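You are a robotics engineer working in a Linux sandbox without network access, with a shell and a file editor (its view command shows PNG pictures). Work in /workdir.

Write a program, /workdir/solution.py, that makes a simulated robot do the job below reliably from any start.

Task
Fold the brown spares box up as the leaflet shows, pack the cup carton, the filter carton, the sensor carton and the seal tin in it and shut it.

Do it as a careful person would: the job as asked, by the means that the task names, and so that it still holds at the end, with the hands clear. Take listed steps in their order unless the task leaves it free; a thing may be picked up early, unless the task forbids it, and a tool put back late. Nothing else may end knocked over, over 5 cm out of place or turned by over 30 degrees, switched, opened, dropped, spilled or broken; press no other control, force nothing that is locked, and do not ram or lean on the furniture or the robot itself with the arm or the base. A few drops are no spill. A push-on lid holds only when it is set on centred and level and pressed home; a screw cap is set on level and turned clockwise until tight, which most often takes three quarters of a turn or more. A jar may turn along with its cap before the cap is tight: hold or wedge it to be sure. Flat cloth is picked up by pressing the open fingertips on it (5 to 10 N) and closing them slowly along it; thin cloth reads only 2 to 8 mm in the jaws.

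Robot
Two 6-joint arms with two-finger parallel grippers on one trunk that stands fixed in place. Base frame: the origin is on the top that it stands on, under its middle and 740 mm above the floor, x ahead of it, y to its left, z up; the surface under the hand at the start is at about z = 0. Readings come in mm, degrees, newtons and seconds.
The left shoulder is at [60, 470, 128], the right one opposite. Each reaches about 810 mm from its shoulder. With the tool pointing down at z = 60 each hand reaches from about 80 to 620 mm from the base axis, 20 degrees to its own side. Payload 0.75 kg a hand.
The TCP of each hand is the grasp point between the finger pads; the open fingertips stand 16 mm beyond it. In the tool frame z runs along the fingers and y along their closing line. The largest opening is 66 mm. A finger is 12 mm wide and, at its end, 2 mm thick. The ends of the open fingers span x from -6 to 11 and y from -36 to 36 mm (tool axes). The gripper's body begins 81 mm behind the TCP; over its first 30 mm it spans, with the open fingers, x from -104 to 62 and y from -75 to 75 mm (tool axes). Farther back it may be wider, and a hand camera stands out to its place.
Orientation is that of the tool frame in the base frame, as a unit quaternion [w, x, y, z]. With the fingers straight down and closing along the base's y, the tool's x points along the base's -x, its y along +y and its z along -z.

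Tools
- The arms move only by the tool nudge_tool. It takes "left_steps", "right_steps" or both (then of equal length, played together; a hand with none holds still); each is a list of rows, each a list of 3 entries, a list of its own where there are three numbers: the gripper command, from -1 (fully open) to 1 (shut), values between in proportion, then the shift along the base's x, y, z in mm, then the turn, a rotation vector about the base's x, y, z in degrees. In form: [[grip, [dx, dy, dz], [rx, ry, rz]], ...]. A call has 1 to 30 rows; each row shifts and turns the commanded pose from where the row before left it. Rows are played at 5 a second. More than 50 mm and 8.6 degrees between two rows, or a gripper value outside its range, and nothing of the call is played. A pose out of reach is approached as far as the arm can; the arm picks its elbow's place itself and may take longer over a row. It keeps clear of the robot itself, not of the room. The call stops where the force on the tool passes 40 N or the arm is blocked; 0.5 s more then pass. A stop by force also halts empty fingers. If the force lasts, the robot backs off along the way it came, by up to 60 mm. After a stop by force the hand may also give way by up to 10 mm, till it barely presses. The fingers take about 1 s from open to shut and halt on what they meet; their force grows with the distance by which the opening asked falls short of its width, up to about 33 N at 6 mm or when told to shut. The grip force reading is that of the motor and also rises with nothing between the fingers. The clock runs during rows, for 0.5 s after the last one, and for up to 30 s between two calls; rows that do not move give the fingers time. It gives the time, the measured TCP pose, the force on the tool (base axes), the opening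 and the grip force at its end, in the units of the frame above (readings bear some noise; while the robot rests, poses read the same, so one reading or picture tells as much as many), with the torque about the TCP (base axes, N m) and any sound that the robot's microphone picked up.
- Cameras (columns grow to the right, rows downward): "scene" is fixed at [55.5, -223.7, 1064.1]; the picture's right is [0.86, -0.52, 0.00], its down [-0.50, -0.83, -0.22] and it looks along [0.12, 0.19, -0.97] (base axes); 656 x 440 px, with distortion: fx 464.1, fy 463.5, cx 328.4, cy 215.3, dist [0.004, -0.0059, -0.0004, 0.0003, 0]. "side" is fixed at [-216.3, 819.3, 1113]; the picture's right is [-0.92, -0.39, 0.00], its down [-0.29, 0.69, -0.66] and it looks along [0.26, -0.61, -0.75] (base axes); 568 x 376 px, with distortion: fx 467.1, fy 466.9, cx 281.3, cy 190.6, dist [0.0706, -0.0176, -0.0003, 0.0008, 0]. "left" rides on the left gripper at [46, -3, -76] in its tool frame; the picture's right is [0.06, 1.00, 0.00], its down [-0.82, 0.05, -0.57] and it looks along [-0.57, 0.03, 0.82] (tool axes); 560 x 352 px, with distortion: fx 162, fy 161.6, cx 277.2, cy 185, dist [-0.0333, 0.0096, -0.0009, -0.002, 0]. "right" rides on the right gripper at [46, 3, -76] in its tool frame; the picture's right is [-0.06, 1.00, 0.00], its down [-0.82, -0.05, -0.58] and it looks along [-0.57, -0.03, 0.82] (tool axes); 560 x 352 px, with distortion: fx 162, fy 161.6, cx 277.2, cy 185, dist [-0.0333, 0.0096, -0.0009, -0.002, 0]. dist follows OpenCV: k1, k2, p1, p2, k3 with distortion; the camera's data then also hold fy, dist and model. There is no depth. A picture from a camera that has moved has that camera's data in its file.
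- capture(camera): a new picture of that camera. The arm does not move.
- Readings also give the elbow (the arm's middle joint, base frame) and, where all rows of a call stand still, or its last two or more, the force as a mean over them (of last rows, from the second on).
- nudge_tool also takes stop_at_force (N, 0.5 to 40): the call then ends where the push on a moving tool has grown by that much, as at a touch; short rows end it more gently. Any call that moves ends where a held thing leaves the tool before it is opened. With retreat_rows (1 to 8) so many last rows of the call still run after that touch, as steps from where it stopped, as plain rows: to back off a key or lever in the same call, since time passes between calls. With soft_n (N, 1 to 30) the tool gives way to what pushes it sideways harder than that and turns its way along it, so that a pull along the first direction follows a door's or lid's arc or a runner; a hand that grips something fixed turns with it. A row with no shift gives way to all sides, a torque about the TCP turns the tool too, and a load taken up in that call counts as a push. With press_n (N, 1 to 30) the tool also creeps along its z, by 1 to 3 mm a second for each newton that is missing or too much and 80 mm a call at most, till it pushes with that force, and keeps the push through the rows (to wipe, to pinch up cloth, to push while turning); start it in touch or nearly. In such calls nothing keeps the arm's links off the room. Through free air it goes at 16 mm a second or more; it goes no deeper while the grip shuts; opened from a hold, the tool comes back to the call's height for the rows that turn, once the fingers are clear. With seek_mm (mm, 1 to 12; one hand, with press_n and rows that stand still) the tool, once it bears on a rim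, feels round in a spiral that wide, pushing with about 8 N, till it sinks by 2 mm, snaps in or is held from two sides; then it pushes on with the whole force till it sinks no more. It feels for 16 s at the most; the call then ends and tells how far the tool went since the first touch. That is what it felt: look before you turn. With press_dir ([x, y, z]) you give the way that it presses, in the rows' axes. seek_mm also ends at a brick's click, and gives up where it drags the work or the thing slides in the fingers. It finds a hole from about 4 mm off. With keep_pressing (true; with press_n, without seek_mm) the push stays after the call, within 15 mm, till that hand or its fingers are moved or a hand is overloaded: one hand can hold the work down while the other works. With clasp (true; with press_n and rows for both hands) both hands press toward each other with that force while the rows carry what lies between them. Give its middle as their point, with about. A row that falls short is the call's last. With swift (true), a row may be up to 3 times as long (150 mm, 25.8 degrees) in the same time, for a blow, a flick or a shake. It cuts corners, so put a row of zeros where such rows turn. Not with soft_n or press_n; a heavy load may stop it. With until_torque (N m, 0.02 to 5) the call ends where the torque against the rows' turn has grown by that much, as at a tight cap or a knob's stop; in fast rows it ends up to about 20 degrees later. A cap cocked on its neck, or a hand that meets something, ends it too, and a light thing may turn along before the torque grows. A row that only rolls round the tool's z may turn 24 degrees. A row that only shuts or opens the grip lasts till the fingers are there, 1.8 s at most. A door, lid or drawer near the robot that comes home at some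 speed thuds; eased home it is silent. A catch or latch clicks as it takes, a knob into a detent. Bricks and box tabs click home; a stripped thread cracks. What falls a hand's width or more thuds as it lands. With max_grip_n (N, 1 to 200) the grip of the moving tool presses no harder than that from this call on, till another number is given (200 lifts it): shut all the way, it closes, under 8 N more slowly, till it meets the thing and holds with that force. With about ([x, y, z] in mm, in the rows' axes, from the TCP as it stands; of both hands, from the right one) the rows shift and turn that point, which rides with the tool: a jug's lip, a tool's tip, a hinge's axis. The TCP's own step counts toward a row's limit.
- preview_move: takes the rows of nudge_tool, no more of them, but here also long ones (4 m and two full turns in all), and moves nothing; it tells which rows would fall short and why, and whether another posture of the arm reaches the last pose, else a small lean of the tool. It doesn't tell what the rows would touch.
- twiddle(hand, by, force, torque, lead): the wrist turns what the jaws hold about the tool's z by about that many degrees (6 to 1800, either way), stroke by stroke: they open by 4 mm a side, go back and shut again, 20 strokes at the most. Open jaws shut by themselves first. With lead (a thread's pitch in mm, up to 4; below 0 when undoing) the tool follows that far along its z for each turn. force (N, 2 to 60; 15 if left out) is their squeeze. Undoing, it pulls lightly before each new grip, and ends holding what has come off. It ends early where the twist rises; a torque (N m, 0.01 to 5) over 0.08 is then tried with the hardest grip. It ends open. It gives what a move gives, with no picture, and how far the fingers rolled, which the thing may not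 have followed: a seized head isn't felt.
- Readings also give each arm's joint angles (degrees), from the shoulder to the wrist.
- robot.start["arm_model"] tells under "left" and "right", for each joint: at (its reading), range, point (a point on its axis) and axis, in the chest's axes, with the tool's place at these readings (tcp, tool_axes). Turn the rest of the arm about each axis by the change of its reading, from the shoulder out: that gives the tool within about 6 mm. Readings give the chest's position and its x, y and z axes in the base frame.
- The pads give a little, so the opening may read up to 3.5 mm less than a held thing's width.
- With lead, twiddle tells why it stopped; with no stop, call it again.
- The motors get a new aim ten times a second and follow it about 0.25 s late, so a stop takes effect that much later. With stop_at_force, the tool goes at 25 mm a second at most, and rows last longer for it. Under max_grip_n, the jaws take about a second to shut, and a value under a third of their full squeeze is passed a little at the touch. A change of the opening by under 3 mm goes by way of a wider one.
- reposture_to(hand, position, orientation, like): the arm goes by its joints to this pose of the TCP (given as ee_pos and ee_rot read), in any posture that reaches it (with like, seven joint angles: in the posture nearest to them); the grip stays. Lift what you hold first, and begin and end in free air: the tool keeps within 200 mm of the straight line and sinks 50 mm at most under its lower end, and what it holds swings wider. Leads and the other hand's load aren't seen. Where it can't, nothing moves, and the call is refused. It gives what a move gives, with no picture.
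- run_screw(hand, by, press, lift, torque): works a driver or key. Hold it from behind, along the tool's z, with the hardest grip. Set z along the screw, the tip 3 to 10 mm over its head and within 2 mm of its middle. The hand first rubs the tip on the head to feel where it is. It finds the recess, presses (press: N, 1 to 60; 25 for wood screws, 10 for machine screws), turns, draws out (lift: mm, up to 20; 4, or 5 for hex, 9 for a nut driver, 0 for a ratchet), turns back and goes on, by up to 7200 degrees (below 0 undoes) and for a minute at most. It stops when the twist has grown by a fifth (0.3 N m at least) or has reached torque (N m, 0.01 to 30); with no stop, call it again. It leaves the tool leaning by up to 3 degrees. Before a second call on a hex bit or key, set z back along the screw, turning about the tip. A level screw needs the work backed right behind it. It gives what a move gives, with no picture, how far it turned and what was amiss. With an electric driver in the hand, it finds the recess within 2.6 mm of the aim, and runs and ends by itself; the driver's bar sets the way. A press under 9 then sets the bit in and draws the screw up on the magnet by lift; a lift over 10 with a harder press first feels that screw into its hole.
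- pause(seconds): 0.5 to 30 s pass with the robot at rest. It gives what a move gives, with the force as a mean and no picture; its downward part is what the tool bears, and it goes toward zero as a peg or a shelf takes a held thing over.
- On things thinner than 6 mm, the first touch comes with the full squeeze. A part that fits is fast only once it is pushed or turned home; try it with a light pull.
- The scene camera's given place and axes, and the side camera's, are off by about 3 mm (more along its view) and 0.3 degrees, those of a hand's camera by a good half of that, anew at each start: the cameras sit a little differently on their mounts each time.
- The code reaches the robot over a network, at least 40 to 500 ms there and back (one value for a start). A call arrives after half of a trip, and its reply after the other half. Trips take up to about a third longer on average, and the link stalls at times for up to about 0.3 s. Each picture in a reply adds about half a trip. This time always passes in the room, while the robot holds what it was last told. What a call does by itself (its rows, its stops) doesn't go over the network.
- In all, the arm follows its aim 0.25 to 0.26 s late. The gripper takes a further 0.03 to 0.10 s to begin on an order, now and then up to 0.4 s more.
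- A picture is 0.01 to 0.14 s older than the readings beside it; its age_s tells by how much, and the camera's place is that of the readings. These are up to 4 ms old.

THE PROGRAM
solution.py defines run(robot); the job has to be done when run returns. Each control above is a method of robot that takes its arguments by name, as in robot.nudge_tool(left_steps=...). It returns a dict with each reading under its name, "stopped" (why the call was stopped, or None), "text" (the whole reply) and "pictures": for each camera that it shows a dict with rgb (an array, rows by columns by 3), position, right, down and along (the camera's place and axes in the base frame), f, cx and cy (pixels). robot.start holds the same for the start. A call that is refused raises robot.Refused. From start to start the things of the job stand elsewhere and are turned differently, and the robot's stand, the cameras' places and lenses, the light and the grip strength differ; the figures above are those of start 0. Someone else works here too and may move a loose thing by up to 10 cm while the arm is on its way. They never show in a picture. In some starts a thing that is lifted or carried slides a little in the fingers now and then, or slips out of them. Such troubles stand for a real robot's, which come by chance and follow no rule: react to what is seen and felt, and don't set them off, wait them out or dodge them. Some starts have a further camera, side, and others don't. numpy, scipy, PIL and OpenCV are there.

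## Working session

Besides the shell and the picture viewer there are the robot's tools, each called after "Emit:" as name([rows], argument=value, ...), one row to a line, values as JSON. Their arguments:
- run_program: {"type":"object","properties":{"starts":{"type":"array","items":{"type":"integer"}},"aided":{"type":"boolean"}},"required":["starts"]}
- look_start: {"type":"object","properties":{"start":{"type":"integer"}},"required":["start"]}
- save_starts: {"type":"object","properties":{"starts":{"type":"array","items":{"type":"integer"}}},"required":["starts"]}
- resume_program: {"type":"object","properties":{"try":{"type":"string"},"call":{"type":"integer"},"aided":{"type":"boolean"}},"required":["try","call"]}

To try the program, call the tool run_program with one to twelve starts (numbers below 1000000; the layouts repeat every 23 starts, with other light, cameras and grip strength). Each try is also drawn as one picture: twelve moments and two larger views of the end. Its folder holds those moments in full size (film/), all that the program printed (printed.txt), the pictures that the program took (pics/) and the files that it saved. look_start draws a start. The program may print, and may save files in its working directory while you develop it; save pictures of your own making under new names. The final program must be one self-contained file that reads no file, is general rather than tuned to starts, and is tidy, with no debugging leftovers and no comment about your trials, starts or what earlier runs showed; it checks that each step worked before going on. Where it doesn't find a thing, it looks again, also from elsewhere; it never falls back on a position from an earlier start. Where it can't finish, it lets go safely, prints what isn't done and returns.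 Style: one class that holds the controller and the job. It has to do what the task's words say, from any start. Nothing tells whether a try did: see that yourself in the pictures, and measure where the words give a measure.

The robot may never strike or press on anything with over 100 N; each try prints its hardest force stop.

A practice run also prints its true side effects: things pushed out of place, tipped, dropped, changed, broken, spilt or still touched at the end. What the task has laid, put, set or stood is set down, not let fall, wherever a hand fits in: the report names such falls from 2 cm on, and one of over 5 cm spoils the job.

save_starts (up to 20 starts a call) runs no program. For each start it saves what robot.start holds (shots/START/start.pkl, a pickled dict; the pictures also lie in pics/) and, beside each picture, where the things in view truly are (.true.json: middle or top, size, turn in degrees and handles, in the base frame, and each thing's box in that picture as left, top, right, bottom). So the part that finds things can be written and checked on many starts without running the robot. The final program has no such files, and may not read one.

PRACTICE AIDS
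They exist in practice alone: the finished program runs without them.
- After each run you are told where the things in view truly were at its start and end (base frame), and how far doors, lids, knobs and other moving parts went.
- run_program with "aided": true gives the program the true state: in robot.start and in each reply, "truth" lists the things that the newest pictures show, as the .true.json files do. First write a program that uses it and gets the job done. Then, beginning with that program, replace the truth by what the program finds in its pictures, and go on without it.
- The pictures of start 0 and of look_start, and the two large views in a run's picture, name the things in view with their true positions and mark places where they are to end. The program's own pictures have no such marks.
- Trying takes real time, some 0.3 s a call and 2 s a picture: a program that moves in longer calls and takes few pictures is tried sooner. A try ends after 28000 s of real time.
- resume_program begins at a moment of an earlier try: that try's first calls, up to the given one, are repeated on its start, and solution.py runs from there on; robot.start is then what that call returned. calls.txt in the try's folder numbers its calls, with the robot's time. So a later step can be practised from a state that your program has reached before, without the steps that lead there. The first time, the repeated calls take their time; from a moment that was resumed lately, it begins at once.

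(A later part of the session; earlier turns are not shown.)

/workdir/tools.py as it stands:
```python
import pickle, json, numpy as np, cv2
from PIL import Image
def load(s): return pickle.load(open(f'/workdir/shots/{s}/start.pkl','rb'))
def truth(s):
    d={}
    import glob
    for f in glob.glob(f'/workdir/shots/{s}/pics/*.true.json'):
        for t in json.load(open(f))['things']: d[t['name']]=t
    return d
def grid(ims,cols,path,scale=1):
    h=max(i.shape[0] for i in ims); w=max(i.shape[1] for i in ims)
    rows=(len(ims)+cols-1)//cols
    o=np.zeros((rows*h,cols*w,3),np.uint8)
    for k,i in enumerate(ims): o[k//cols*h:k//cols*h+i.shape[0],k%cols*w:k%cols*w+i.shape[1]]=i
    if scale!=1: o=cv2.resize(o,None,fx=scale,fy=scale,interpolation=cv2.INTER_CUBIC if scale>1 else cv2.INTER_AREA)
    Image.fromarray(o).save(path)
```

View /workdir/tmp/b.png

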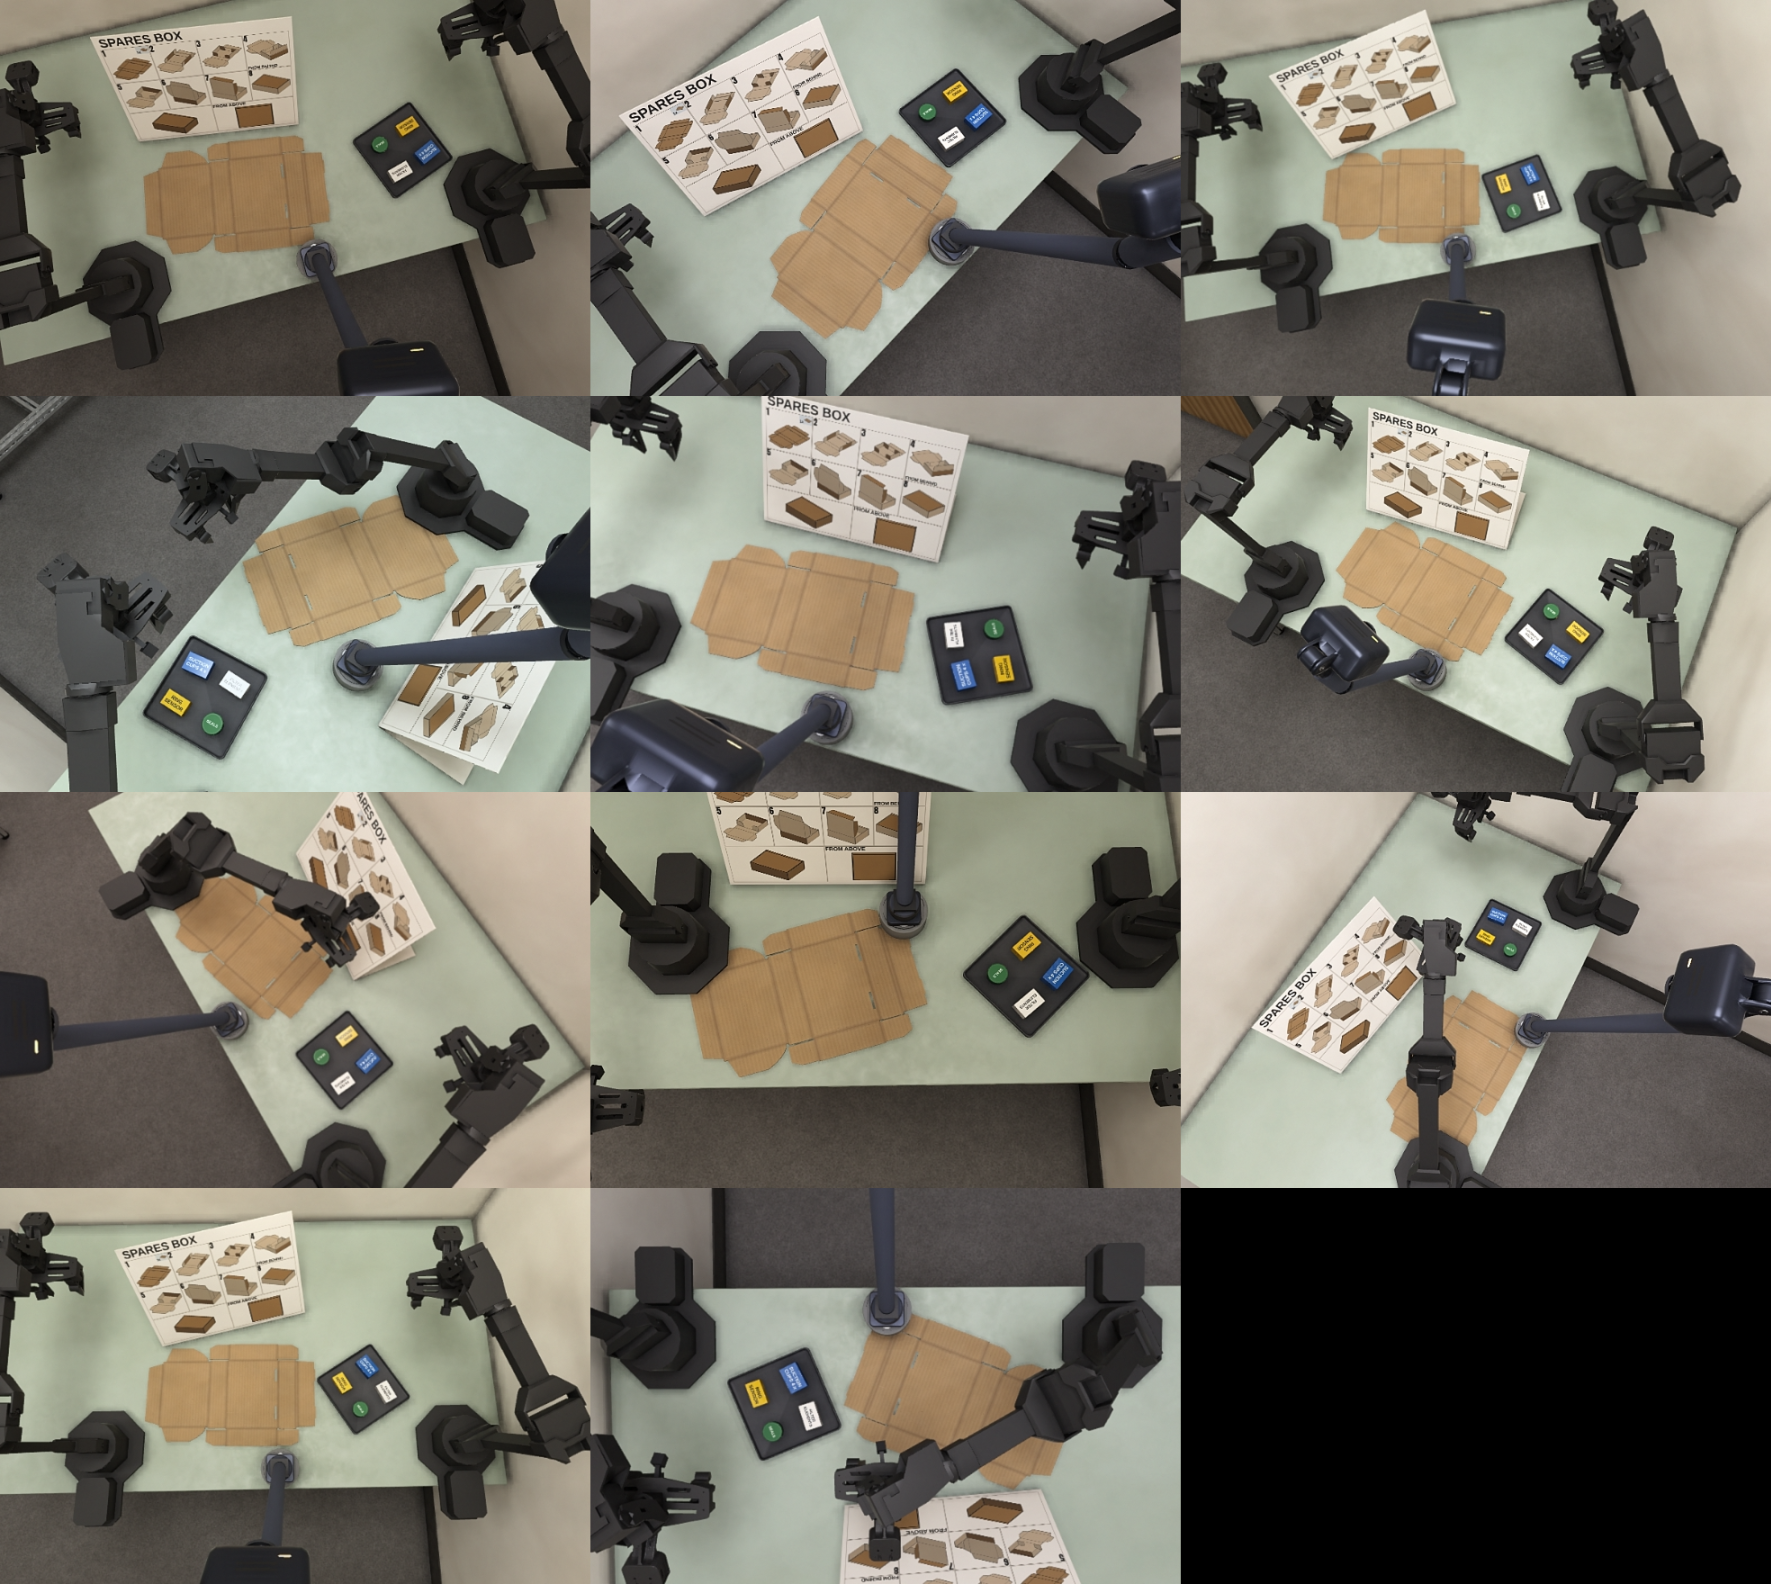

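```bash
cd /workdir; cat > solution.py <<'EOF'
import numpy as np, json, os, sys
from scipy.spatial.transform import Rotation as Rot
def q2R(q): return Rot.from_quat([q[1],q[2],q[3],q[0]]).as_matrix()
def R2q(R):
    q=Rot.from_matrix(R).as_quat(); return [float(q[3]),float(q[0]),float(q[1]),float(q[2])]
def run(robot):
    print(os.getcwd(), os.listdir('.'), sys.version)
    print([m for m in dir(robot) if not m.startswith('_')])
    s=robot.start
    for t in s.get('truth',[]): print(t)
    st={'r':s}
    def go(h,p,R,g=-1):
        r=st['r']
        p0=np.array(r[h+'_ee_pos']); R0=q2R(r[h+'_ee_rot'])
        d=np.array(p)-p0; rv=Rot.from_matrix(R@R0.T).as_rotvec(degrees=True)
        n=int(max(np.linalg.norm(d)/30,np.linalg.norm(rv)/7))+1
        r=robot.nudge_tool(**{h+'_steps':[[g,(d/n).tolist(),(rv/n).tolist()]]*n})
        st['r']=r
        print('goal',np.round(p,1),R2q(R)); print(r['text']); print(list(r.keys()), list(r['pictures'].keys()))
    down=np.diag([-1.,1,-1])
    yaw=17
    c=np.array([471,79,133.]); u=np.array([np.cos(np.radians(yaw)),np.sin(np.radians(yaw)),0]); v=np.array([-u[1],u[0],0])
    R=Rot.from_euler('z',yaw,degrees=True).as_matrix()@Rot.from_euler('y',-10,degrees=True).as_matrix()@down
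    go('left',[250,300,300],down)
    for (a,b,z) in [(-110,130,230),(-110,40,230),(-110,-50,230),(-110,-130,230),(-150,-130,150),(-150,-40,150),(-150,50,150),(-150,130,150)]:
        p=c+a*u+b*v; p[2]=z
        # camera looks ahead
        R=Rot.from_euler('z',yaw,degrees=True).as_matrix()@Rot.from_euler('y',-95,degrees=True).as_matrix()@down
        R=Rot.from_euler('z',yaw,degrees=True).as_matrix()@Rot.from_euler('y',-25,degrees=True).as_matrix()@down
        go('left',p,R)
        r=robot.capture(camera='left')
    print(r['text'], list(r.keys()))
EOF
```

```text
(no output)
```

Emit:
run_program(starts=[1], aided=true)

```text
start 1: the program ran to its end; ended at 18 s after 17 calls; force stops 0; side effects: none; picture: runs/003_start1/film.png
truly, at the start (base frame, mm): brown spares box middle [163.0, 87.0, 2.0], turned 0.0 degrees; cup carton middle [127.0, -287.0, 15.0], turned -174.0 degrees; brown spares box inside top [163.0, 88.0, 3.0], turned 0.0 degrees; filter carton middle [40.0, -291.0, 14.0], turned 177.0 degrees; sensor carton middle [124.0, -202.0, 14.0], turned 179.0 degrees; seal tin middle [37.0, -204.0, 14.0], turned -178.0 degrees; brown spares box right lid wing middle [273.0, 276.0, 2.0], turned to 0.0 degrees (shut 90.0, open 0.0); brown spares box lid flap middle [163.0, 359.0, 2.0], turned to 0.0 degrees (shut 90.0, open 0.0); spares tray middle [82.0, -246.0, 6.0], turned -178.0 degrees; brown spares box lid middle [163.0, 273.0, 2.0], turned to 0.0 degrees (shut 90.0, open 0.0); brown spares box right back ear middle [284.0, 182.0, 2.0], turned to 0.0 degrees (shut 90.0, open 0.0); leaflet middle [471.0, 79.0, 133.0], turned -73.0 degrees
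truly, at the end (base frame, mm): brown spares box middle [163.0, 87.0, 2.0], turned 0.0 degrees; cup carton middle [127.0, -287.0, 15.0], turned -174.0 degrees; brown spares box inside top [163.0, 88.0, 3.0], turned 0.0 degrees; filter carton middle [40.0, -291.0, 14.0], turned 177.0 degrees; sensor carton middle [124.0, -202.0, 14.0], turned 179.0 degrees; seal tin middle [37.0, -204.0, 14.0], turned -178.0 degrees; brown spares box right back ear middle [284.0, 182.0, 2.0], turned to 0.0 degrees (shut 90.0, open 0.0); brown spares box right side middle [284.0, 87.0, 2.0], turned to 0.0 degrees (shut 90.0, open 0.0); brown spares box right lid wing middle [273.0, 276.0, 2.0], turned to 0.0 degrees (shut 90.0, open 0.0); brown spares box back wall middle [163.0, 182.0, 2.0], turned to -0.0 degrees (shut 90.0, open 0.0); leaflet middle [471.0, 79.0, 133.0], turned -73.0 degrees; brown spares box right front ear middle [284.0, -11.0, 2.0], turned to -0.0 degrees (shut 90.0, open 0.0); brown spares box lid middle [163.0, 273.0, 2.0], turned to 0.0 degrees (shut 90.0, open 0.0); brown spares box front wall middle [163.0, -9.0, 2.0], turned to -0.0 degrees (shut 90.0, open 0.0); brown spares box wall top middle [163.0, -37.0, 2.0], turned to -0.0 degrees (shut 90.0, open 0.0); brown spares box lid flap middle [163.0, 359.0, 2.0], turned to 0.0 degrees (shut 90.0, open 0.0)
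truly, parts that move: brown spares box right lid wing turns from 90 (shut) to 0 (open) degrees: 0 at the start, 0 to 0 on the way, 0 at the end; brown spares box lid flap turns from 90 (shut) to 0 (open) degrees: 0 at the start, 0 to 0 on the way, 0 at the end; brown spares box lid turns from 90 (shut) to 0 (open) degrees: 0 at the start, 0 to 0 on the way, 0 at the end; brown spares box right back ear turns from 90 (shut) to 0 (open) degrees: 0 at the start, 0 to 0 on the way, 0 at the end; brown spares box back wall turns from 90 (shut) to 0 (open) degrees: -0 at the start, -0 to -0 on the way, -0 at the end; brown spares box left lid wing turns from 90 (shut) to 0 (open) degrees: 0 at the start, 0 to 0 on the way, 0 at the end; brown spares box right side turns from 90 (shut) to 0 (open) degrees: 0 at the start, 0 to 0 on the way, 0 at the end; brown spares box left back ear turns from 90 (shut) to 0 (open) degrees: 0 at the start, 0 to 0 on the way, 0 at the end
1, 79.5, 157.6]
left_ee_rot: [0.211, -0.146, 0.966, 0.026]
left_contact_force: [6.6, -15.8, 2.8]
left_torque: [0.25, 0.21, 0.15]
left_grip_width: 65.9
left_grasp_force: 0.1
left_joint angles: [67.5, 18.5, 0.0, 81.9, -24.9, 77.6, 89.5]
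left_elbow: [118.5, 331.9, 394.1]
right_ee_pos: [329.9, -382.7, 281.0]
right_ee_rot: [-0.004, -0.001, 1.0, -0.003]
right_contact_force: [0.3, -0.9, 0.4]
right_torque: [0.02, 0.14, 0.03]
right_grip_width: 66.2
right_grasp_force: 0.0
right_joint angles: [18.1, -13.3, 0.0, 94.2, -0.2, 99.5, 17.9]
right_elbow: [48.9, -472.3, 432.3]
left joints allow a turn about the tool's z of: [260.0, -80.0]
chest position: [0.0, 0.0, 128.1]
chest axes: [[1.0, 0.0, 0.0], [0.0, 1.0, 0.0], [0.0, 0.0, 1.0]]
['stopped', 'text', 'time_s', 'left_ee_pos', 'left_ee_rot', 'left_contact_force', 'left_torque', 'left_grip_width', 'left_grasp_force', 'left_joint angles', 'left_elbow', 'right_ee_pos', 'right_ee_rot', 'right_contact_force', 'right_torque', 'right_grip_width', 'right_grasp_force', 'right_joint angles', 'right_elbow', "left joints allow a turn about the tool's z of", 'chest position', 'chest axes', 'truth', 'pictures'] []
goal [289.5 159.5 150. ] [0.21406221164471276, -0.1443057379005875, 0.9655722383785129, 0.03199181188131125]
time_s: 17.6
left_ee_pos: [289.6, 160.2, 156.7]
left_ee_rot: [0.217, -0.146, 0.965, 0.031]
left_contact_force: [4.7, -12.9, 2.0]
left_torque: [0.22, 0.15, 0.15]
left_grip_width: 65.9
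left_grasp_force: 0.0
left_joint angles: [66.1, 3.6, 0.0, 103.1, -26.4, 71.8, 91.4]
left_elbow: [89.3, 395.5, 424.9]
right_ee_pos: [329.9, -382.7, 280.9]
right_ee_rot: [-0.004, -0.001, 1.0, -0.003]
right_contact_force: [0.7, -0.3, 0.1]
right_torque: [0.01, 0.09, 0.02]
right_grip_width: 66.2
right_grasp_force: 0.1
right_joint angles: [18.1, -13.3, 0.0, 94.2, -0.2, 99.5, 17.9]
right_elbow: [48.9, -472.3, 432.3]
left joints allow a turn about the tool's z of: [260.0, -80.0]
chest position: [0.0, 0.0, 128.1]
chest axes: [[1.0, 0.0, 0.0], [0.0, 1.0, 0.0], [0.0, 0.0, 1.0]]
['stopped', 'text', 'time_s', 'left_ee_pos', 'left_ee_rot', 'left_contact_force', 'left_torque', 'left_grip_width', 'left_grasp_force', 'left_joint angles', 'left_elbow', 'right_ee_pos', 'right_ee_rot', 'right_contact_force', 'right_torque', 'right_grip_width', 'right_grasp_force', 'right_joint angles', 'right_elbow', "left joints allow a turn about the tool's z of", 'chest position', 'chest axes', 'truth', 'pictures'] []
taken ['stopped', 'text', 'taken', 'truth', 'pictures']
```

```bash
cd /workdir; ls runs/003_start1 runs/003_start1/*/; head -c 3500 runs/003_start1/printed.txt; grep -A2 '^goal' runs/003_start1/printed.txt | grep -v time_s | cut -c1-60; cat runs/003_start1/calls.txt | cut -c1-200 | head -5
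```

```text
runs/003_start1:
calls.txt
film
film.png
pics
printed.txt
solution.py

runs/003_start1/film/:
00_0s.png
01_0s.png
02_6s.png
03_6s.png
04_6s.png
05_12s.png
06_12s.png
07_18s.png
08_18s.png
09_18s.png
10_18s.png
11_18s.png

runs/003_start1/pics/:
000_left.json
000_left.png
000_right.json
000_right.png
000_scene.json
000_scene.png
000_side.json
000_side.png
003_left.json
003_left.png
006_left.json
006_left.png
008_left.json
008_left.png
010_left.json
010_left.png
013_left.json
013_left.png
015_left.json
015_left.png
017_left.json
017_left.png
020_left.json
020_left.png
/workdir/runs/003_start1 ['.link', 'solution.py', 'printed.txt', 'pics'] 3.13.15 (main, Aug  5 2026, 12:25:43) [GCC 15.3.0]
['Refused', 'start']
{'name': 'brown spares box', 'centre': [163.0, 87.0, 2.0], 'size': [193.0, 143.0, 3.0], 'yaw': 0.0, 'tilt': 0, 'foot_top_z': [0.0, 3.0]}
{'name': 'cup carton', 'centre': [127.0, -287.0, 15.0], 'size': [56.0, 38.0, 22.0], 'yaw': -174.0, 'tilt': 0, 'foot_top_z': [4.0, 26.0]}
{'name': 'brown spares box inside', 'top': [163.0, 88.0, 3.0], 'size': [166.0, 106.0], 'yaw': 0.0}
{'name': 'filter carton', 'centre': [40.0, -291.0, 14.0], 'size': [54.0, 34.0, 20.0], 'yaw': 177.0, 'tilt': 0, 'foot_top_z': [4.0, 24.0]}
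{'name': 'sensor carton', 'centre': [124.0, -202.0, 14.0], 'size': [52.0, 32.0, 20.0], 'yaw': 179.0, 'tilt': 0, 'foot_top_z': [4.0, 24.0]}
{'name': 'seal tin', 'centre': [37.0, -204.0, 14.0], 'size': [42.0, 42.0, 19.0], 'yaw': -178.0, 'tilt': 0, 'foot_top_z': [4.0, 23.0]}
{'name': 'brown spares box right lid wing', 'centre': [273.0, 276.0, 2.0], 'handles': [[287.0, 287.0, 2.0]], 'moves': 'turns', 'axis': [0.0, -1.0, 0.0], 'pivot': [255.0, 273.0, 2.0], 'now': 0.0, 'shut_open': [90.0, 0.0]}
{'name': 'brown spares box lid flap', 'centre': [163.0, 359.0, 2.0], 'handles': [[163.0, 371.0, 2.0]], 'moves': 'turns', 'axis': [1.0, 0.0, 0.0], 'pivot': [163.0, 339.0, 2.0], 'now': 0.0, 'shut_open': [90.0, 0.0]}
{'name': 'spares tray', 'centre': [82.0, -246.0, 6.0], 'size': [190.0, 190.0, 12.0], 'yaw': -178.0, 'tilt': 0, 'foot_top_z': [0.0, 12.0]}
{'name': 'brown spares box lid', 'centre': [163.0, 273.0, 2.0], 'moves': 'turns', 'axis': [1.0, 0.0, 0.0], 'pivot': [163.0, 206.0, 2.0], 'now': 0.0, 'shut_open': [90.0, 0.0]}
{'name': 'brown spares box right back ear', 'centre': [284.0, 182.0, 2.0], 'handles': [[279.0, 202.0, 2.0]], 'moves': 'turns', 'axis': [1.0, 0.0, 0.0], 'pivot': [284.0, 155.0, 2.0], 'now': 0.0, 'shut_open': [90.0, 0.0]}
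{'name': 'leaflet', 'centre': [471.0, 79.0, 133.0], 'size': [420.0, 193.0, 265.0], 'yaw': -73.0, 'tilt': 0, 'foot_top_z': [0.0, 265.0]}
goal [250 300 300] [0.0, 0.0, 1.0, 0.0]
time_s: 2.3
left_ee_pos: [252.1, 298.9, 297.7]
left_ee_rot: [-0.003, -0.001, 1.0, 0.008]
left_contact_force: [1.8, -1.3, -5.2]
left_torque: [-0.31, -0.22, -0.06]
left_grip_width: 65.9
left_grasp_force: 0.0
left_joint angles: [41.9, -17.3, 0.0, 94.7, -0.3, 103.5, 41.9]
left_elbow: [37.8, 492.6, 430.6]
right_ee_pos: [329.8, -382.9, 281.1]
right_ee_rot: [-0.004, 0.0, 1.0, -0.003]
right_contact_force: [0.8, -0.6, 1.4]
right_torque: [0.02, 0.27, 0.04]
right_grip_width: 66.2
right_grasp_force: 0.1
right_joint angles: [18.0, -13.3, 0.0, 94.2, -0.2, 99.6, 17.9]
right_elbow: [48.9, -472.3, 432.3]
left joints allow a turn about the tool's z of: [210.0, -130.0]
chest position: [0.0, 0.0, 128.1]
chest axes: [[1.0, 0.0, 0.0], [0.0, 1.0, 0.0], [0.0, 0.0, 1.0]]
['stopped', 'text', 'time_s', 'left_ee_pos', 'left_ee_rot', 'left_contact_force', 'left_torque', 'left_grip_width', 'left_grasp_force', 'left_joint angles', 'left_elbow', 'right_ee_pos', 'right_ee_rot', 'right_contact_force', 'right_torque', 'right_grip_width', 'right_grasp_force', 'right_joint angles', 'right_elbow', "left joints allow a turn about the tool's z of", 'chest position', 'chest axes', 'truth', 'pictures'] []
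goal [327.8 171.2 230. ] [0.21406221164471276, -0.1443057379005875, 0.9655722383785129, 0.03199181188131125]
time_s: 4.4
left_ee_pos: [323.0, 177.7, 231.1]
left_ee_rot: [0.216, -0.14, 0.966, 0.035]
left_contact_force: [-5.3, 10.6, -5.4]
left_togoal [250 300 300] [0.0, 0.0, 1.0, 0.0]
left_ee_pos: [252.1, 298.9, 297.7]
--
goal [327.8 171.2 230. ] [0.21406221164471276, -0.1443057379
left_ee_pos: [323.0, 177.7, 231.1]
--
goal [354.1  85.1 230. ] [0.21406221164471276, -0.1443057379
left_ee_pos: [355.9, 82.5, 228.4]
--
goal [380.4  -1.  230. ] [0.21406221164471276, -0.1443057379
left_ee_pos: [376.6, 14.4, 229.5]
--
goal [403.8 -77.5 230. ] [0.21406221164471276, -0.1443057379
left_ee_pos: [376.4, 14.1, 229.1]
--
goal [365.6 -89.2 150. ] [0.21406221164471276, -0.1443057379
left_ee_pos: [374.8, 8.8, 221.8]
--
goal [339.2  -3.1 150. ] [0.21406221164471276, -0.1443057379
left_ee_pos: [338.2, -3.5, 133.1]
--
goal [312.9  83.  150. ] [0.21406221164471276, -0.1443057379
left_ee_pos: [311.1, 79.5, 157.6]
--
goal [289.5 159.5 150. ] [0.21406221164471276, -0.1443057379
left_ee_pos: [289.6, 160.2, 156.7]
1 2.3 s nudge_tool
2 4.4 s nudge_tool
3 4.7 s capture
4 6.5 s nudge_tool
5 6.9 s capture
```

```bash
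cd /workdir; python3 -c "
from tools import *
import glob
fs=sorted(glob.glob('runs/003_start1/pics/0*_left.png'))[1:]
grid([np.array(Image.open(f).convert('RGB')) for f in fs],3,'tmp/a.png',1)
"; grep -B1 -A1 -i 'stop' runs/003_start1/printed.txt | grep -v "^\['stopped" | head; sed -n '/^goal \[380.4/,/^goal \[339/p' runs/003_start1/printed.txt | grep -v '^right\|^chest\|^\[' 
```

```text
chest axes: [[1.0, 0.0, 0.0], [0.0, 1.0, 0.0], [0.0, 0.0, 1.0]]
goal [327.8 171.2 230. ] [0.21406221164471276, -0.1443057379005875, 0.9655722383785129, 0.03199181188131125]
--
chest axes: [[1.0, 0.0, 0.0], [0.0, 1.0, 0.0], [0.0, 0.0, 1.0]]
goal [354.1  85.1 230. ] [0.21406221164471276, -0.1443057379005875, 0.9655722383785129, 0.03199181188131125]
--
chest axes: [[1.0, 0.0, 0.0], [0.0, 1.0, 0.0], [0.0, 0.0, 1.0]]
goal [380.4  -1.  230. ] [0.21406221164471276, -0.1443057379005875, 0.9655722383785129, 0.03199181188131125]
--
chest axes: [[1.0, 0.0, 0.0], [0.0, 1.0, 0.0], [0.0, 0.0, 1.0]]
goal [380.4  -1.  230. ] [0.21406221164471276, -0.1443057379005875, 0.9655722383785129, 0.03199181188131125]
time_s: 8.6
left_ee_pos: [376.6, 14.4, 229.5]
left_ee_rot: [0.216, -0.142, 0.966, 0.031]
left_contact_force: [-8.0, 17.3, -6.5]
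left_torque: [-0.32, -0.08, -0.17]
left_grip_width: 65.9
left_grasp_force: 0.0
left_joint angles: [63.9, 47.1, 0.0, 19.0, -26.1, 107.6, 71.2]
left_elbow: [175.1, 232.6, 291.1]
left hand out of reach, approached as far as the arm can: row 3 (row 3: the arm is stretched; short by 18.0 mm and 0.0 degrees)
left joints allow a turn about the tool's z of: [240.0, -100.0]
goal [403.8 -77.5 230. ] [0.21406221164471276, -0.1443057379005875, 0.9655722383785129, 0.03199181188131125]
time_s: 10.1
left_ee_pos: [376.4, 14.1, 229.1]
left_ee_rot: [0.216, -0.143, 0.965, 0.032]
left_contact_force: [3.6, -4.4, 5.2]
left_torque: [0.24, 0.27, 0.11]
left_grip_width: 65.9
left_grasp_force: 0.2
left_joint angles: [63.9, 47.5, 0.0, 18.3, -26.1, 108.0, 71.1]
left_elbow: [172.5, 234.6, 287.8]
left hand out of reach, approached as far as the arm can: row 1 (row 1: the arm is stretched; short by 23.0 mm and 0.0 degrees)
left joints allow a turn about the tool's z of: [240.0, -100.0]
goal [365.6 -89.2 150. ] [0.21406221164471276, -0.1443057379005875, 0.9655722383785129, 0.03199181188131125]
time_s: 11.6
left_ee_pos: [374.8, 8.8, 221.8]
left_ee_rot: [0.216, -0.14, 0.966, 0.033]
left_contact_force: [-5.2, 13.2, -4.5]
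left_torque: [-0.22, -0.01, -0.18]
left_grip_width: 65.9
left_grasp_force: 0.0
left_joint angles: [64.3, 48.9, 0.0, 17.1, -26.2, 108.0, 71.2]
left_elbow: [176.1, 230.9, 281.3]
left hand out of reach, approached as far as the arm can: row 1 (row 1: the arm is stretched; short by 18.0 mm and 0.0 degrees)
left joints allow a turn about the tool's z of: [240.0, -100.0]
goal [339.2  -3.1 150. ] [0.21406221164471276, -0.1443057379005875, 0.9655722383785129, 0.03199181188131125]
```

View /workdir/tmp/a.png

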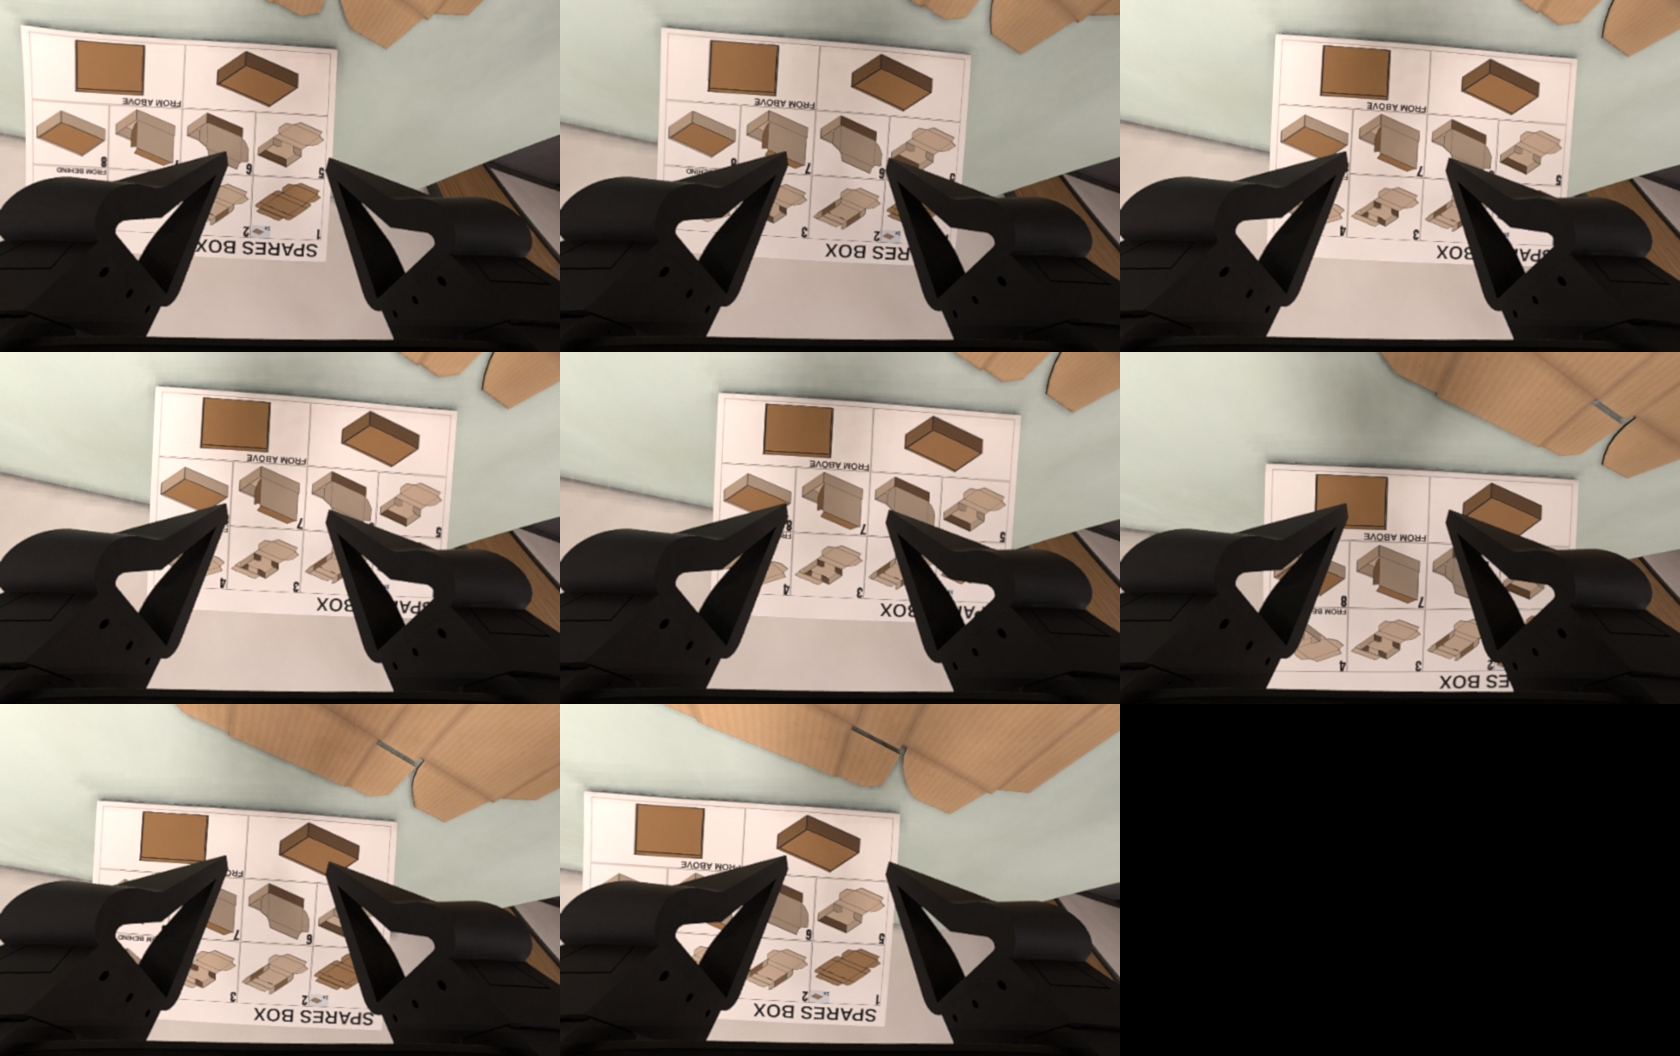

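```bash
cd /workdir; cat > solution.py <<'EOF'
import numpy as np, json, os, sys
from scipy.spatial.transform import Rotation as Rot
def q2R(q): return Rot.from_quat([q[1],q[2],q[3],q[0]]).as_matrix()
def R2q(R):
    q=Rot.from_matrix(R).as_quat(); return [float(q[3]),float(q[0]),float(q[1]),float(q[2])]
def run(robot):
    s=robot.start
    st={'r':s}
    seen={}
    def go(h,p,R,g=-1):
        r=st['r']
        p0=np.array(r[h+'_ee_pos']); R0=q2R(r[h+'_ee_rot'])
        d=np.array(p)-p0; rv=Rot.from_matrix(R@R0.T).as_rotvec(degrees=True)
        n=int(max(np.linalg.norm(d)/30,np.linalg.norm(rv)/7))+1
        r=robot.nudge_tool(**{h+'_steps':[[g,(d/n).tolist(),(rv/n).tolist()]]*n})
        st['r']=r
        print('goal',np.round(p,1),r[h+'_ee_pos'],r['stopped'],[l for l in r['text'].split('\n') if 'reach' in l])
    down=np.diag([-1.,1,-1])
    yaw=8
    c=np.array([464,181,133.]); u=np.array([np.cos(np.radians(yaw)),np.sin(np.radians(yaw)),0]); v=np.array([-u[1],u[0],0])
    up=u*np.cos(np.radians(60))+np.array([0,0,np.sin(np.radians(60))]); nrm=-u*np.sin(np.radians(60))+np.array([0,0,.5])
    go('left',[250,300,300],down)
    R=Rot.from_euler('z',yaw,degrees=True).as_matrix()@Rot.from_euler('y',-45,degrees=True).as_matrix()@down
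    for (a,b) in [(90,150),(90,50),(90,-50),(90,-150),(10,-150),(10,-50),(10,50),(10,150)]:
        p=c-15*u+a*up+b*v+45*nrm
        go('left',p,R)
        r=robot.capture(camera='left')
    go('left',[250,250,250],down)
    for p in [(250,300,120),(150,300,120),(250,150,120),(150,150,120),(250,0,120),(150,0,120),(200,-60,120)]:
        go('left',p,Rot.from_euler('y',20,degrees=True).as_matrix()@down)
        r=robot.capture(camera='left')
        for t in r['truth']: seen[t['name']]=t
    go('left',[300,400,250],down)
    for c in ['scene','side']:
        r=robot.capture(camera=c)
        for t in r['truth']: seen[t['name']]=t
    for t in seen.values(): print(t)
EOF
```

```text
(no output)
```

Emit:
run_program(starts=[17], aided=true)

```text
start 17: the program ran to its end; ended at 32 s after 35 calls; force stops 0; side effects: none; picture: runs/004_start17/film.png
truly, at the start (base frame, mm): brown spares box middle [198.0, 61.0, 2.0], turned -3.0 degrees; cup carton middle [175.0, -285.0, 15.0], turned 80.0 degrees; brown spares box inside top [199.0, 63.0, 3.0], turned -3.0 degrees; filter carton middle [196.0, -201.0, 14.0], turned 71.0 degrees; sensor carton middle [258.0, -306.0, 14.0], turned 73.0 degrees; seal tin middle [280.0, -222.0, 14.0], turned 76.0 degrees; brown spares box lid flap middle [214.0, 333.0, 2.0], turned to 0.0 degrees (shut 90.0, open 0.0); brown spares box right lid wing middle [319.0, 243.0, 2.0], turned to 0.0 degrees (shut 90.0, open 0.0); leaflet middle [464.0, 181.0, 133.0], turned -82.0 degrees; spares tray middle [228.0, -254.0, 6.0], turned 76.0 degrees; brown spares box lid middle [209.0, 247.0, 2.0], turned to 0.0 degrees (shut 90.0, open 0.0); brown spares box right back ear middle [324.0, 149.0, 2.0],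 turned to 0.0 degrees (shut 90.0, open 0.0); brown spares box left lid wing middle [100.0, 256.0, 2.0], turned to 0.0 degrees (shut 90.0, open 0.0); brown spares box back wall middle [204.0, 156.0, 2.0], turned to -0.0 degrees (shut 90.0, open 0.0); brown spares box inner wall middle [190.0, -89.0, 2.0], turned to 0.0 degrees (shut 90.0, open 0.0); brown spares box wall top middle [191.0, -62.0, 2.0], turned to -0.0 degrees (shut 90.0, open 0.0)
truly, at the end (base frame, mm): brown spares box middle [198.0, 61.0, 2.0], turned -3.0 degrees; cup carton middle [175.0, -285.0, 15.0], turned 80.0 degrees; brown spares box inside top [199.0, 63.0, 3.0], turned -3.0 degrees; filter carton middle [196.0, -201.0, 14.0], turned 71.0 degrees; sensor carton middle [258.0, -306.0, 14.0], turned 73.0 degrees; seal tin middle [280.0, -222.0, 14.0], turned 76.0 degrees; brown spares box lid flap middle [214.0, 333.0, 2.0], turned to 0.0 degrees (shut 90.0, open 0.0); brown spares box right lid wing middle [319.0, 243.0, 2.0], turned to 0.0 degrees (shut 90.0, open 0.0); brown spares box lid middle [209.0, 247.0, 2.0], turned to 0.0 degrees (shut 90.0, open 0.0); leaflet middle [464.0, 181.0, 133.0], turned -82.0 degrees; spares tray middle [228.0, -254.0, 6.0], turned 76.0 degrees; brown spares box right back ear middle [324.0, 149.0, 2.0], turned to 0.0 degrees (shut 90.0, open 0.0); brown spares box left lid wing middle [100.0, 256.0, 2.0], turned to 0.0 degrees (shut 90.0, open 0.0); brown spares box back wall middle [204.0, 156.0, 2.0], turned to -0.0 degrees (shut 90.0, open 0.0); brown spares box left back ear middle [84.0, 163.0, 2.0], turned to 0.0 degrees (shut 90.0, open 0.0); brown spares box right side middle [319.0, 54.0, 2.0], turned to 0.0 degrees (shut 90.0, open 0.0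)
truly, parts that move: brown spares box lid flap turns from 90 (shut) to 0 (open) degrees: 0 at the start, 0 to 0 on the way, 0 at the end; brown spares box right lid wing turns from 90 (shut) to 0 (open) degrees: 0 at the start, 0 to 0 on the way, 0 at the end; brown spares box lid turns from 90 (shut) to 0 (open) degrees: 0 at the start, 0 to 0 on the way, 0 at the end; brown spares box right back ear turns from 90 (shut) to 0 (open) degrees: 0 at the start, 0 to 0 on the way, 0 at the end; brown spares box left lid wing turns from 90 (shut) to 0 (open) degrees: 0 at the start, 0 to 0 on the way, 0 at the end; brown spares box back wall turns from 90 (shut) to 0 (open) degrees: -0 at the start, -0 to -0 on the way, -0 at the end; brown spares box inner wall turns from 90 (shut) to 0 (open) degrees: 0 at the start, 0 to 0 on the way, 0 at the end; brown spares box wall top turns from 90 (shut) to 0 (open) degrees: -0 at the start, -0 to -0 on the way, -0 at the end
 'brown spares box back wall', 'centre': [204.0, 156.0, 2.0], 'moves': 'turns', 'axis': [1.0, -0.06, 0.0], 'pivot': [203.0, 132.0, 2.0], 'now': -0.0, 'shut_open': [90.0, 0.0]}
{'name': 'brown spares box left lid wing', 'centre': [100.0, 256.0, 2.0], 'handles': [[86.0, 268.0, 2.0]], 'moves': 'turns', 'axis': [0.06, 1.0, 0.0], 'pivot': [118.0, 252.0, 2.0], 'now': 0.0, 'shut_open': [90.0, 0.0]}
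{'name': 'brown spares box right back ear', 'centre': [324.0, 149.0, 2.0], 'handles': [[321.0, 170.0, 2.0]], 'moves': 'turns', 'axis': [1.0, -0.06, 0.0], 'pivot': [324.0, 122.0, 2.0], 'now': 0.0, 'shut_open': [90.0, 0.0]}
{'name': 'leaflet', 'centre': [464.0, 181.0, 133.0], 'size': [420.0, 193.0, 265.0], 'yaw': -82.0, 'tilt': 0, 'foot_top_z': [0.0, 265.0]}
{'name': 'brown spares box left back ear', 'centre': [84.0, 163.0, 2.0], 'handles': [[95.0, 183.0, 2.0]], 'moves': 'turns', 'axis': [1.0, -0.06, 0.0], 'pivot': [81.0, 136.0, 2.0], 'now': 0.0, 'shut_open': [90.0, 0.0]}
{'name': 'brown spares box right side', 'centre': [319.0, 54.0, 2.0], 'moves': 'turns', 'axis': [-0.06, -1.0, 0.0], 'pivot': [295.0, 55.0, 2.0], 'now': 0.0, 'shut_open': [90.0, 0.0]}
{'name': 'brown spares box left side', 'centre': [78.0, 68.0, 2.0], 'moves': 'turns', 'axis': [0.06, 1.0, 0.0], 'pivot': [102.0, 66.0, 2.0], 'now': 0.0, 'shut_open': [90.0, 0.0]}
{'name': 'brown spares box front wall', 'centre': [193.0, -35.0, 2.0], 'moves': 'turns', 'axis': [-1.0, 0.06, 0.0], 'pivot': [194.0, -11.0, 2.0], 'now': -0.0, 'shut_open': [90.0, 0.0]}
{'name': 'brown spares box left front ear', 'centre': [72.0, -29.0, 2.0], 'handles': [[81.0, -53.0, 2.0]], 'moves': 'turns', 'axis': [-1.0, 0.06, 0.0], 'pivot': [73.0, 0.0, 2.0], 'now': -0.0, 'shut_open': [90.0, 0.0]}
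{'name': 'brown spares box wall top', 'centre': [191.0, -62.0, 2.0], 'moves': 'turns', 'axis': [-1.0, 0.06, 0.0], 'pivot': [191.0, -59.0, 2.0], 'now': -0.0, 'shut_open': [90.0, 0.0]}
{'name': 'brown spares box right front ear', 'centre': [313.0, -44.0, 2.0], 'handles': [[307.0, -66.0, 2.0]], 'moves': 'turns', 'axis': [-1.0, 0.06, 0.0], 'pivot': [316.0, -14.0, 2.0], 'now': -0.0, 'shut_open': [90.0, 0.0]}
{'name': 'brown spares box inner wall', 'centre': [190.0, -89.0, 2.0], 'handles': [[189.0, -105.0, 2.0]], 'moves': 'turns', 'axis': [-1.0, 0.06, 0.0], 'pivot': [191.0, -65.0, 2.0], 'now': 0.0, 'shut_open': [90.0, 0.0]}
{'name': 'spares tray', 'centre': [228.0, -254.0, 6.0], 'size': [190.0, 190.0, 12.0], 'yaw': 76.0, 'tilt': 0, 'foot_top_z': [0.0, 12.0]}
```

```bash
cd /workdir; python3 -c "
from tools import *
import glob
fs=sorted(glob.glob('runs/004_start17/pics/0*_left.png'))[1:]
ims=[np.array(Image.open(f).convert('RGB')) for f in fs]
o=[i[::-1,::-1][110:,120:440] for i in ims[:8]]
grid(o[:4]+o[4:][::-1],4,'tmp/a.png',1.5)
grid([i[:220] for i in ims[8:]],3,'tmp/b.png',1)
"; grep '^goal' runs/004_start17/printed.txt
```

```text
goal [250 300 300] [253.5, 300.3, 295.2] None []
goal [434.2 328.3 233.4] [429.1, 327.8, 242.9] None []
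goal [448.2 229.3 233.4] [448.4, 233.1, 227.6] None []
goal [462.1 130.2 233.4] [463.7, 130.7, 233.4] None []
goal [476.   31.2 233.4] [477.6, 29.4, 231.3] None []
goal [436.4  25.6 164.2] [436.4, 23.3, 142.9] None []
goal [422.5 124.7 164.2] [421.3, 122.7, 173.3] None []
goal [408.5 223.7 164.2] [409.3, 222.9, 171.9] None []
goal [394.6 322.7 164.2] [394.7, 323.3, 167.5] None []
goal [250 250 250] [249.6, 255.1, 256.0] None []
goal [250 300 120] [248.4, 296.8, 125.8] None []
goal [150 300 120] [152.9, 302.1, 114.5] None []
goal [250 150 120] [247.5, 153.3, 119.8] None []
goal [150 150 120] [153.1, 146.6, 113.4] None []
goal [250   0 120] [245.7, 1.4, 124.5] None []
goal [150   0 120] [154.7, -0.8, 104.1] None []
goal [200 -60 120] [196.4, -59.9, 135.7] None []
goal [300 400 250] [304.6, 395.7, 249.5] None []
```

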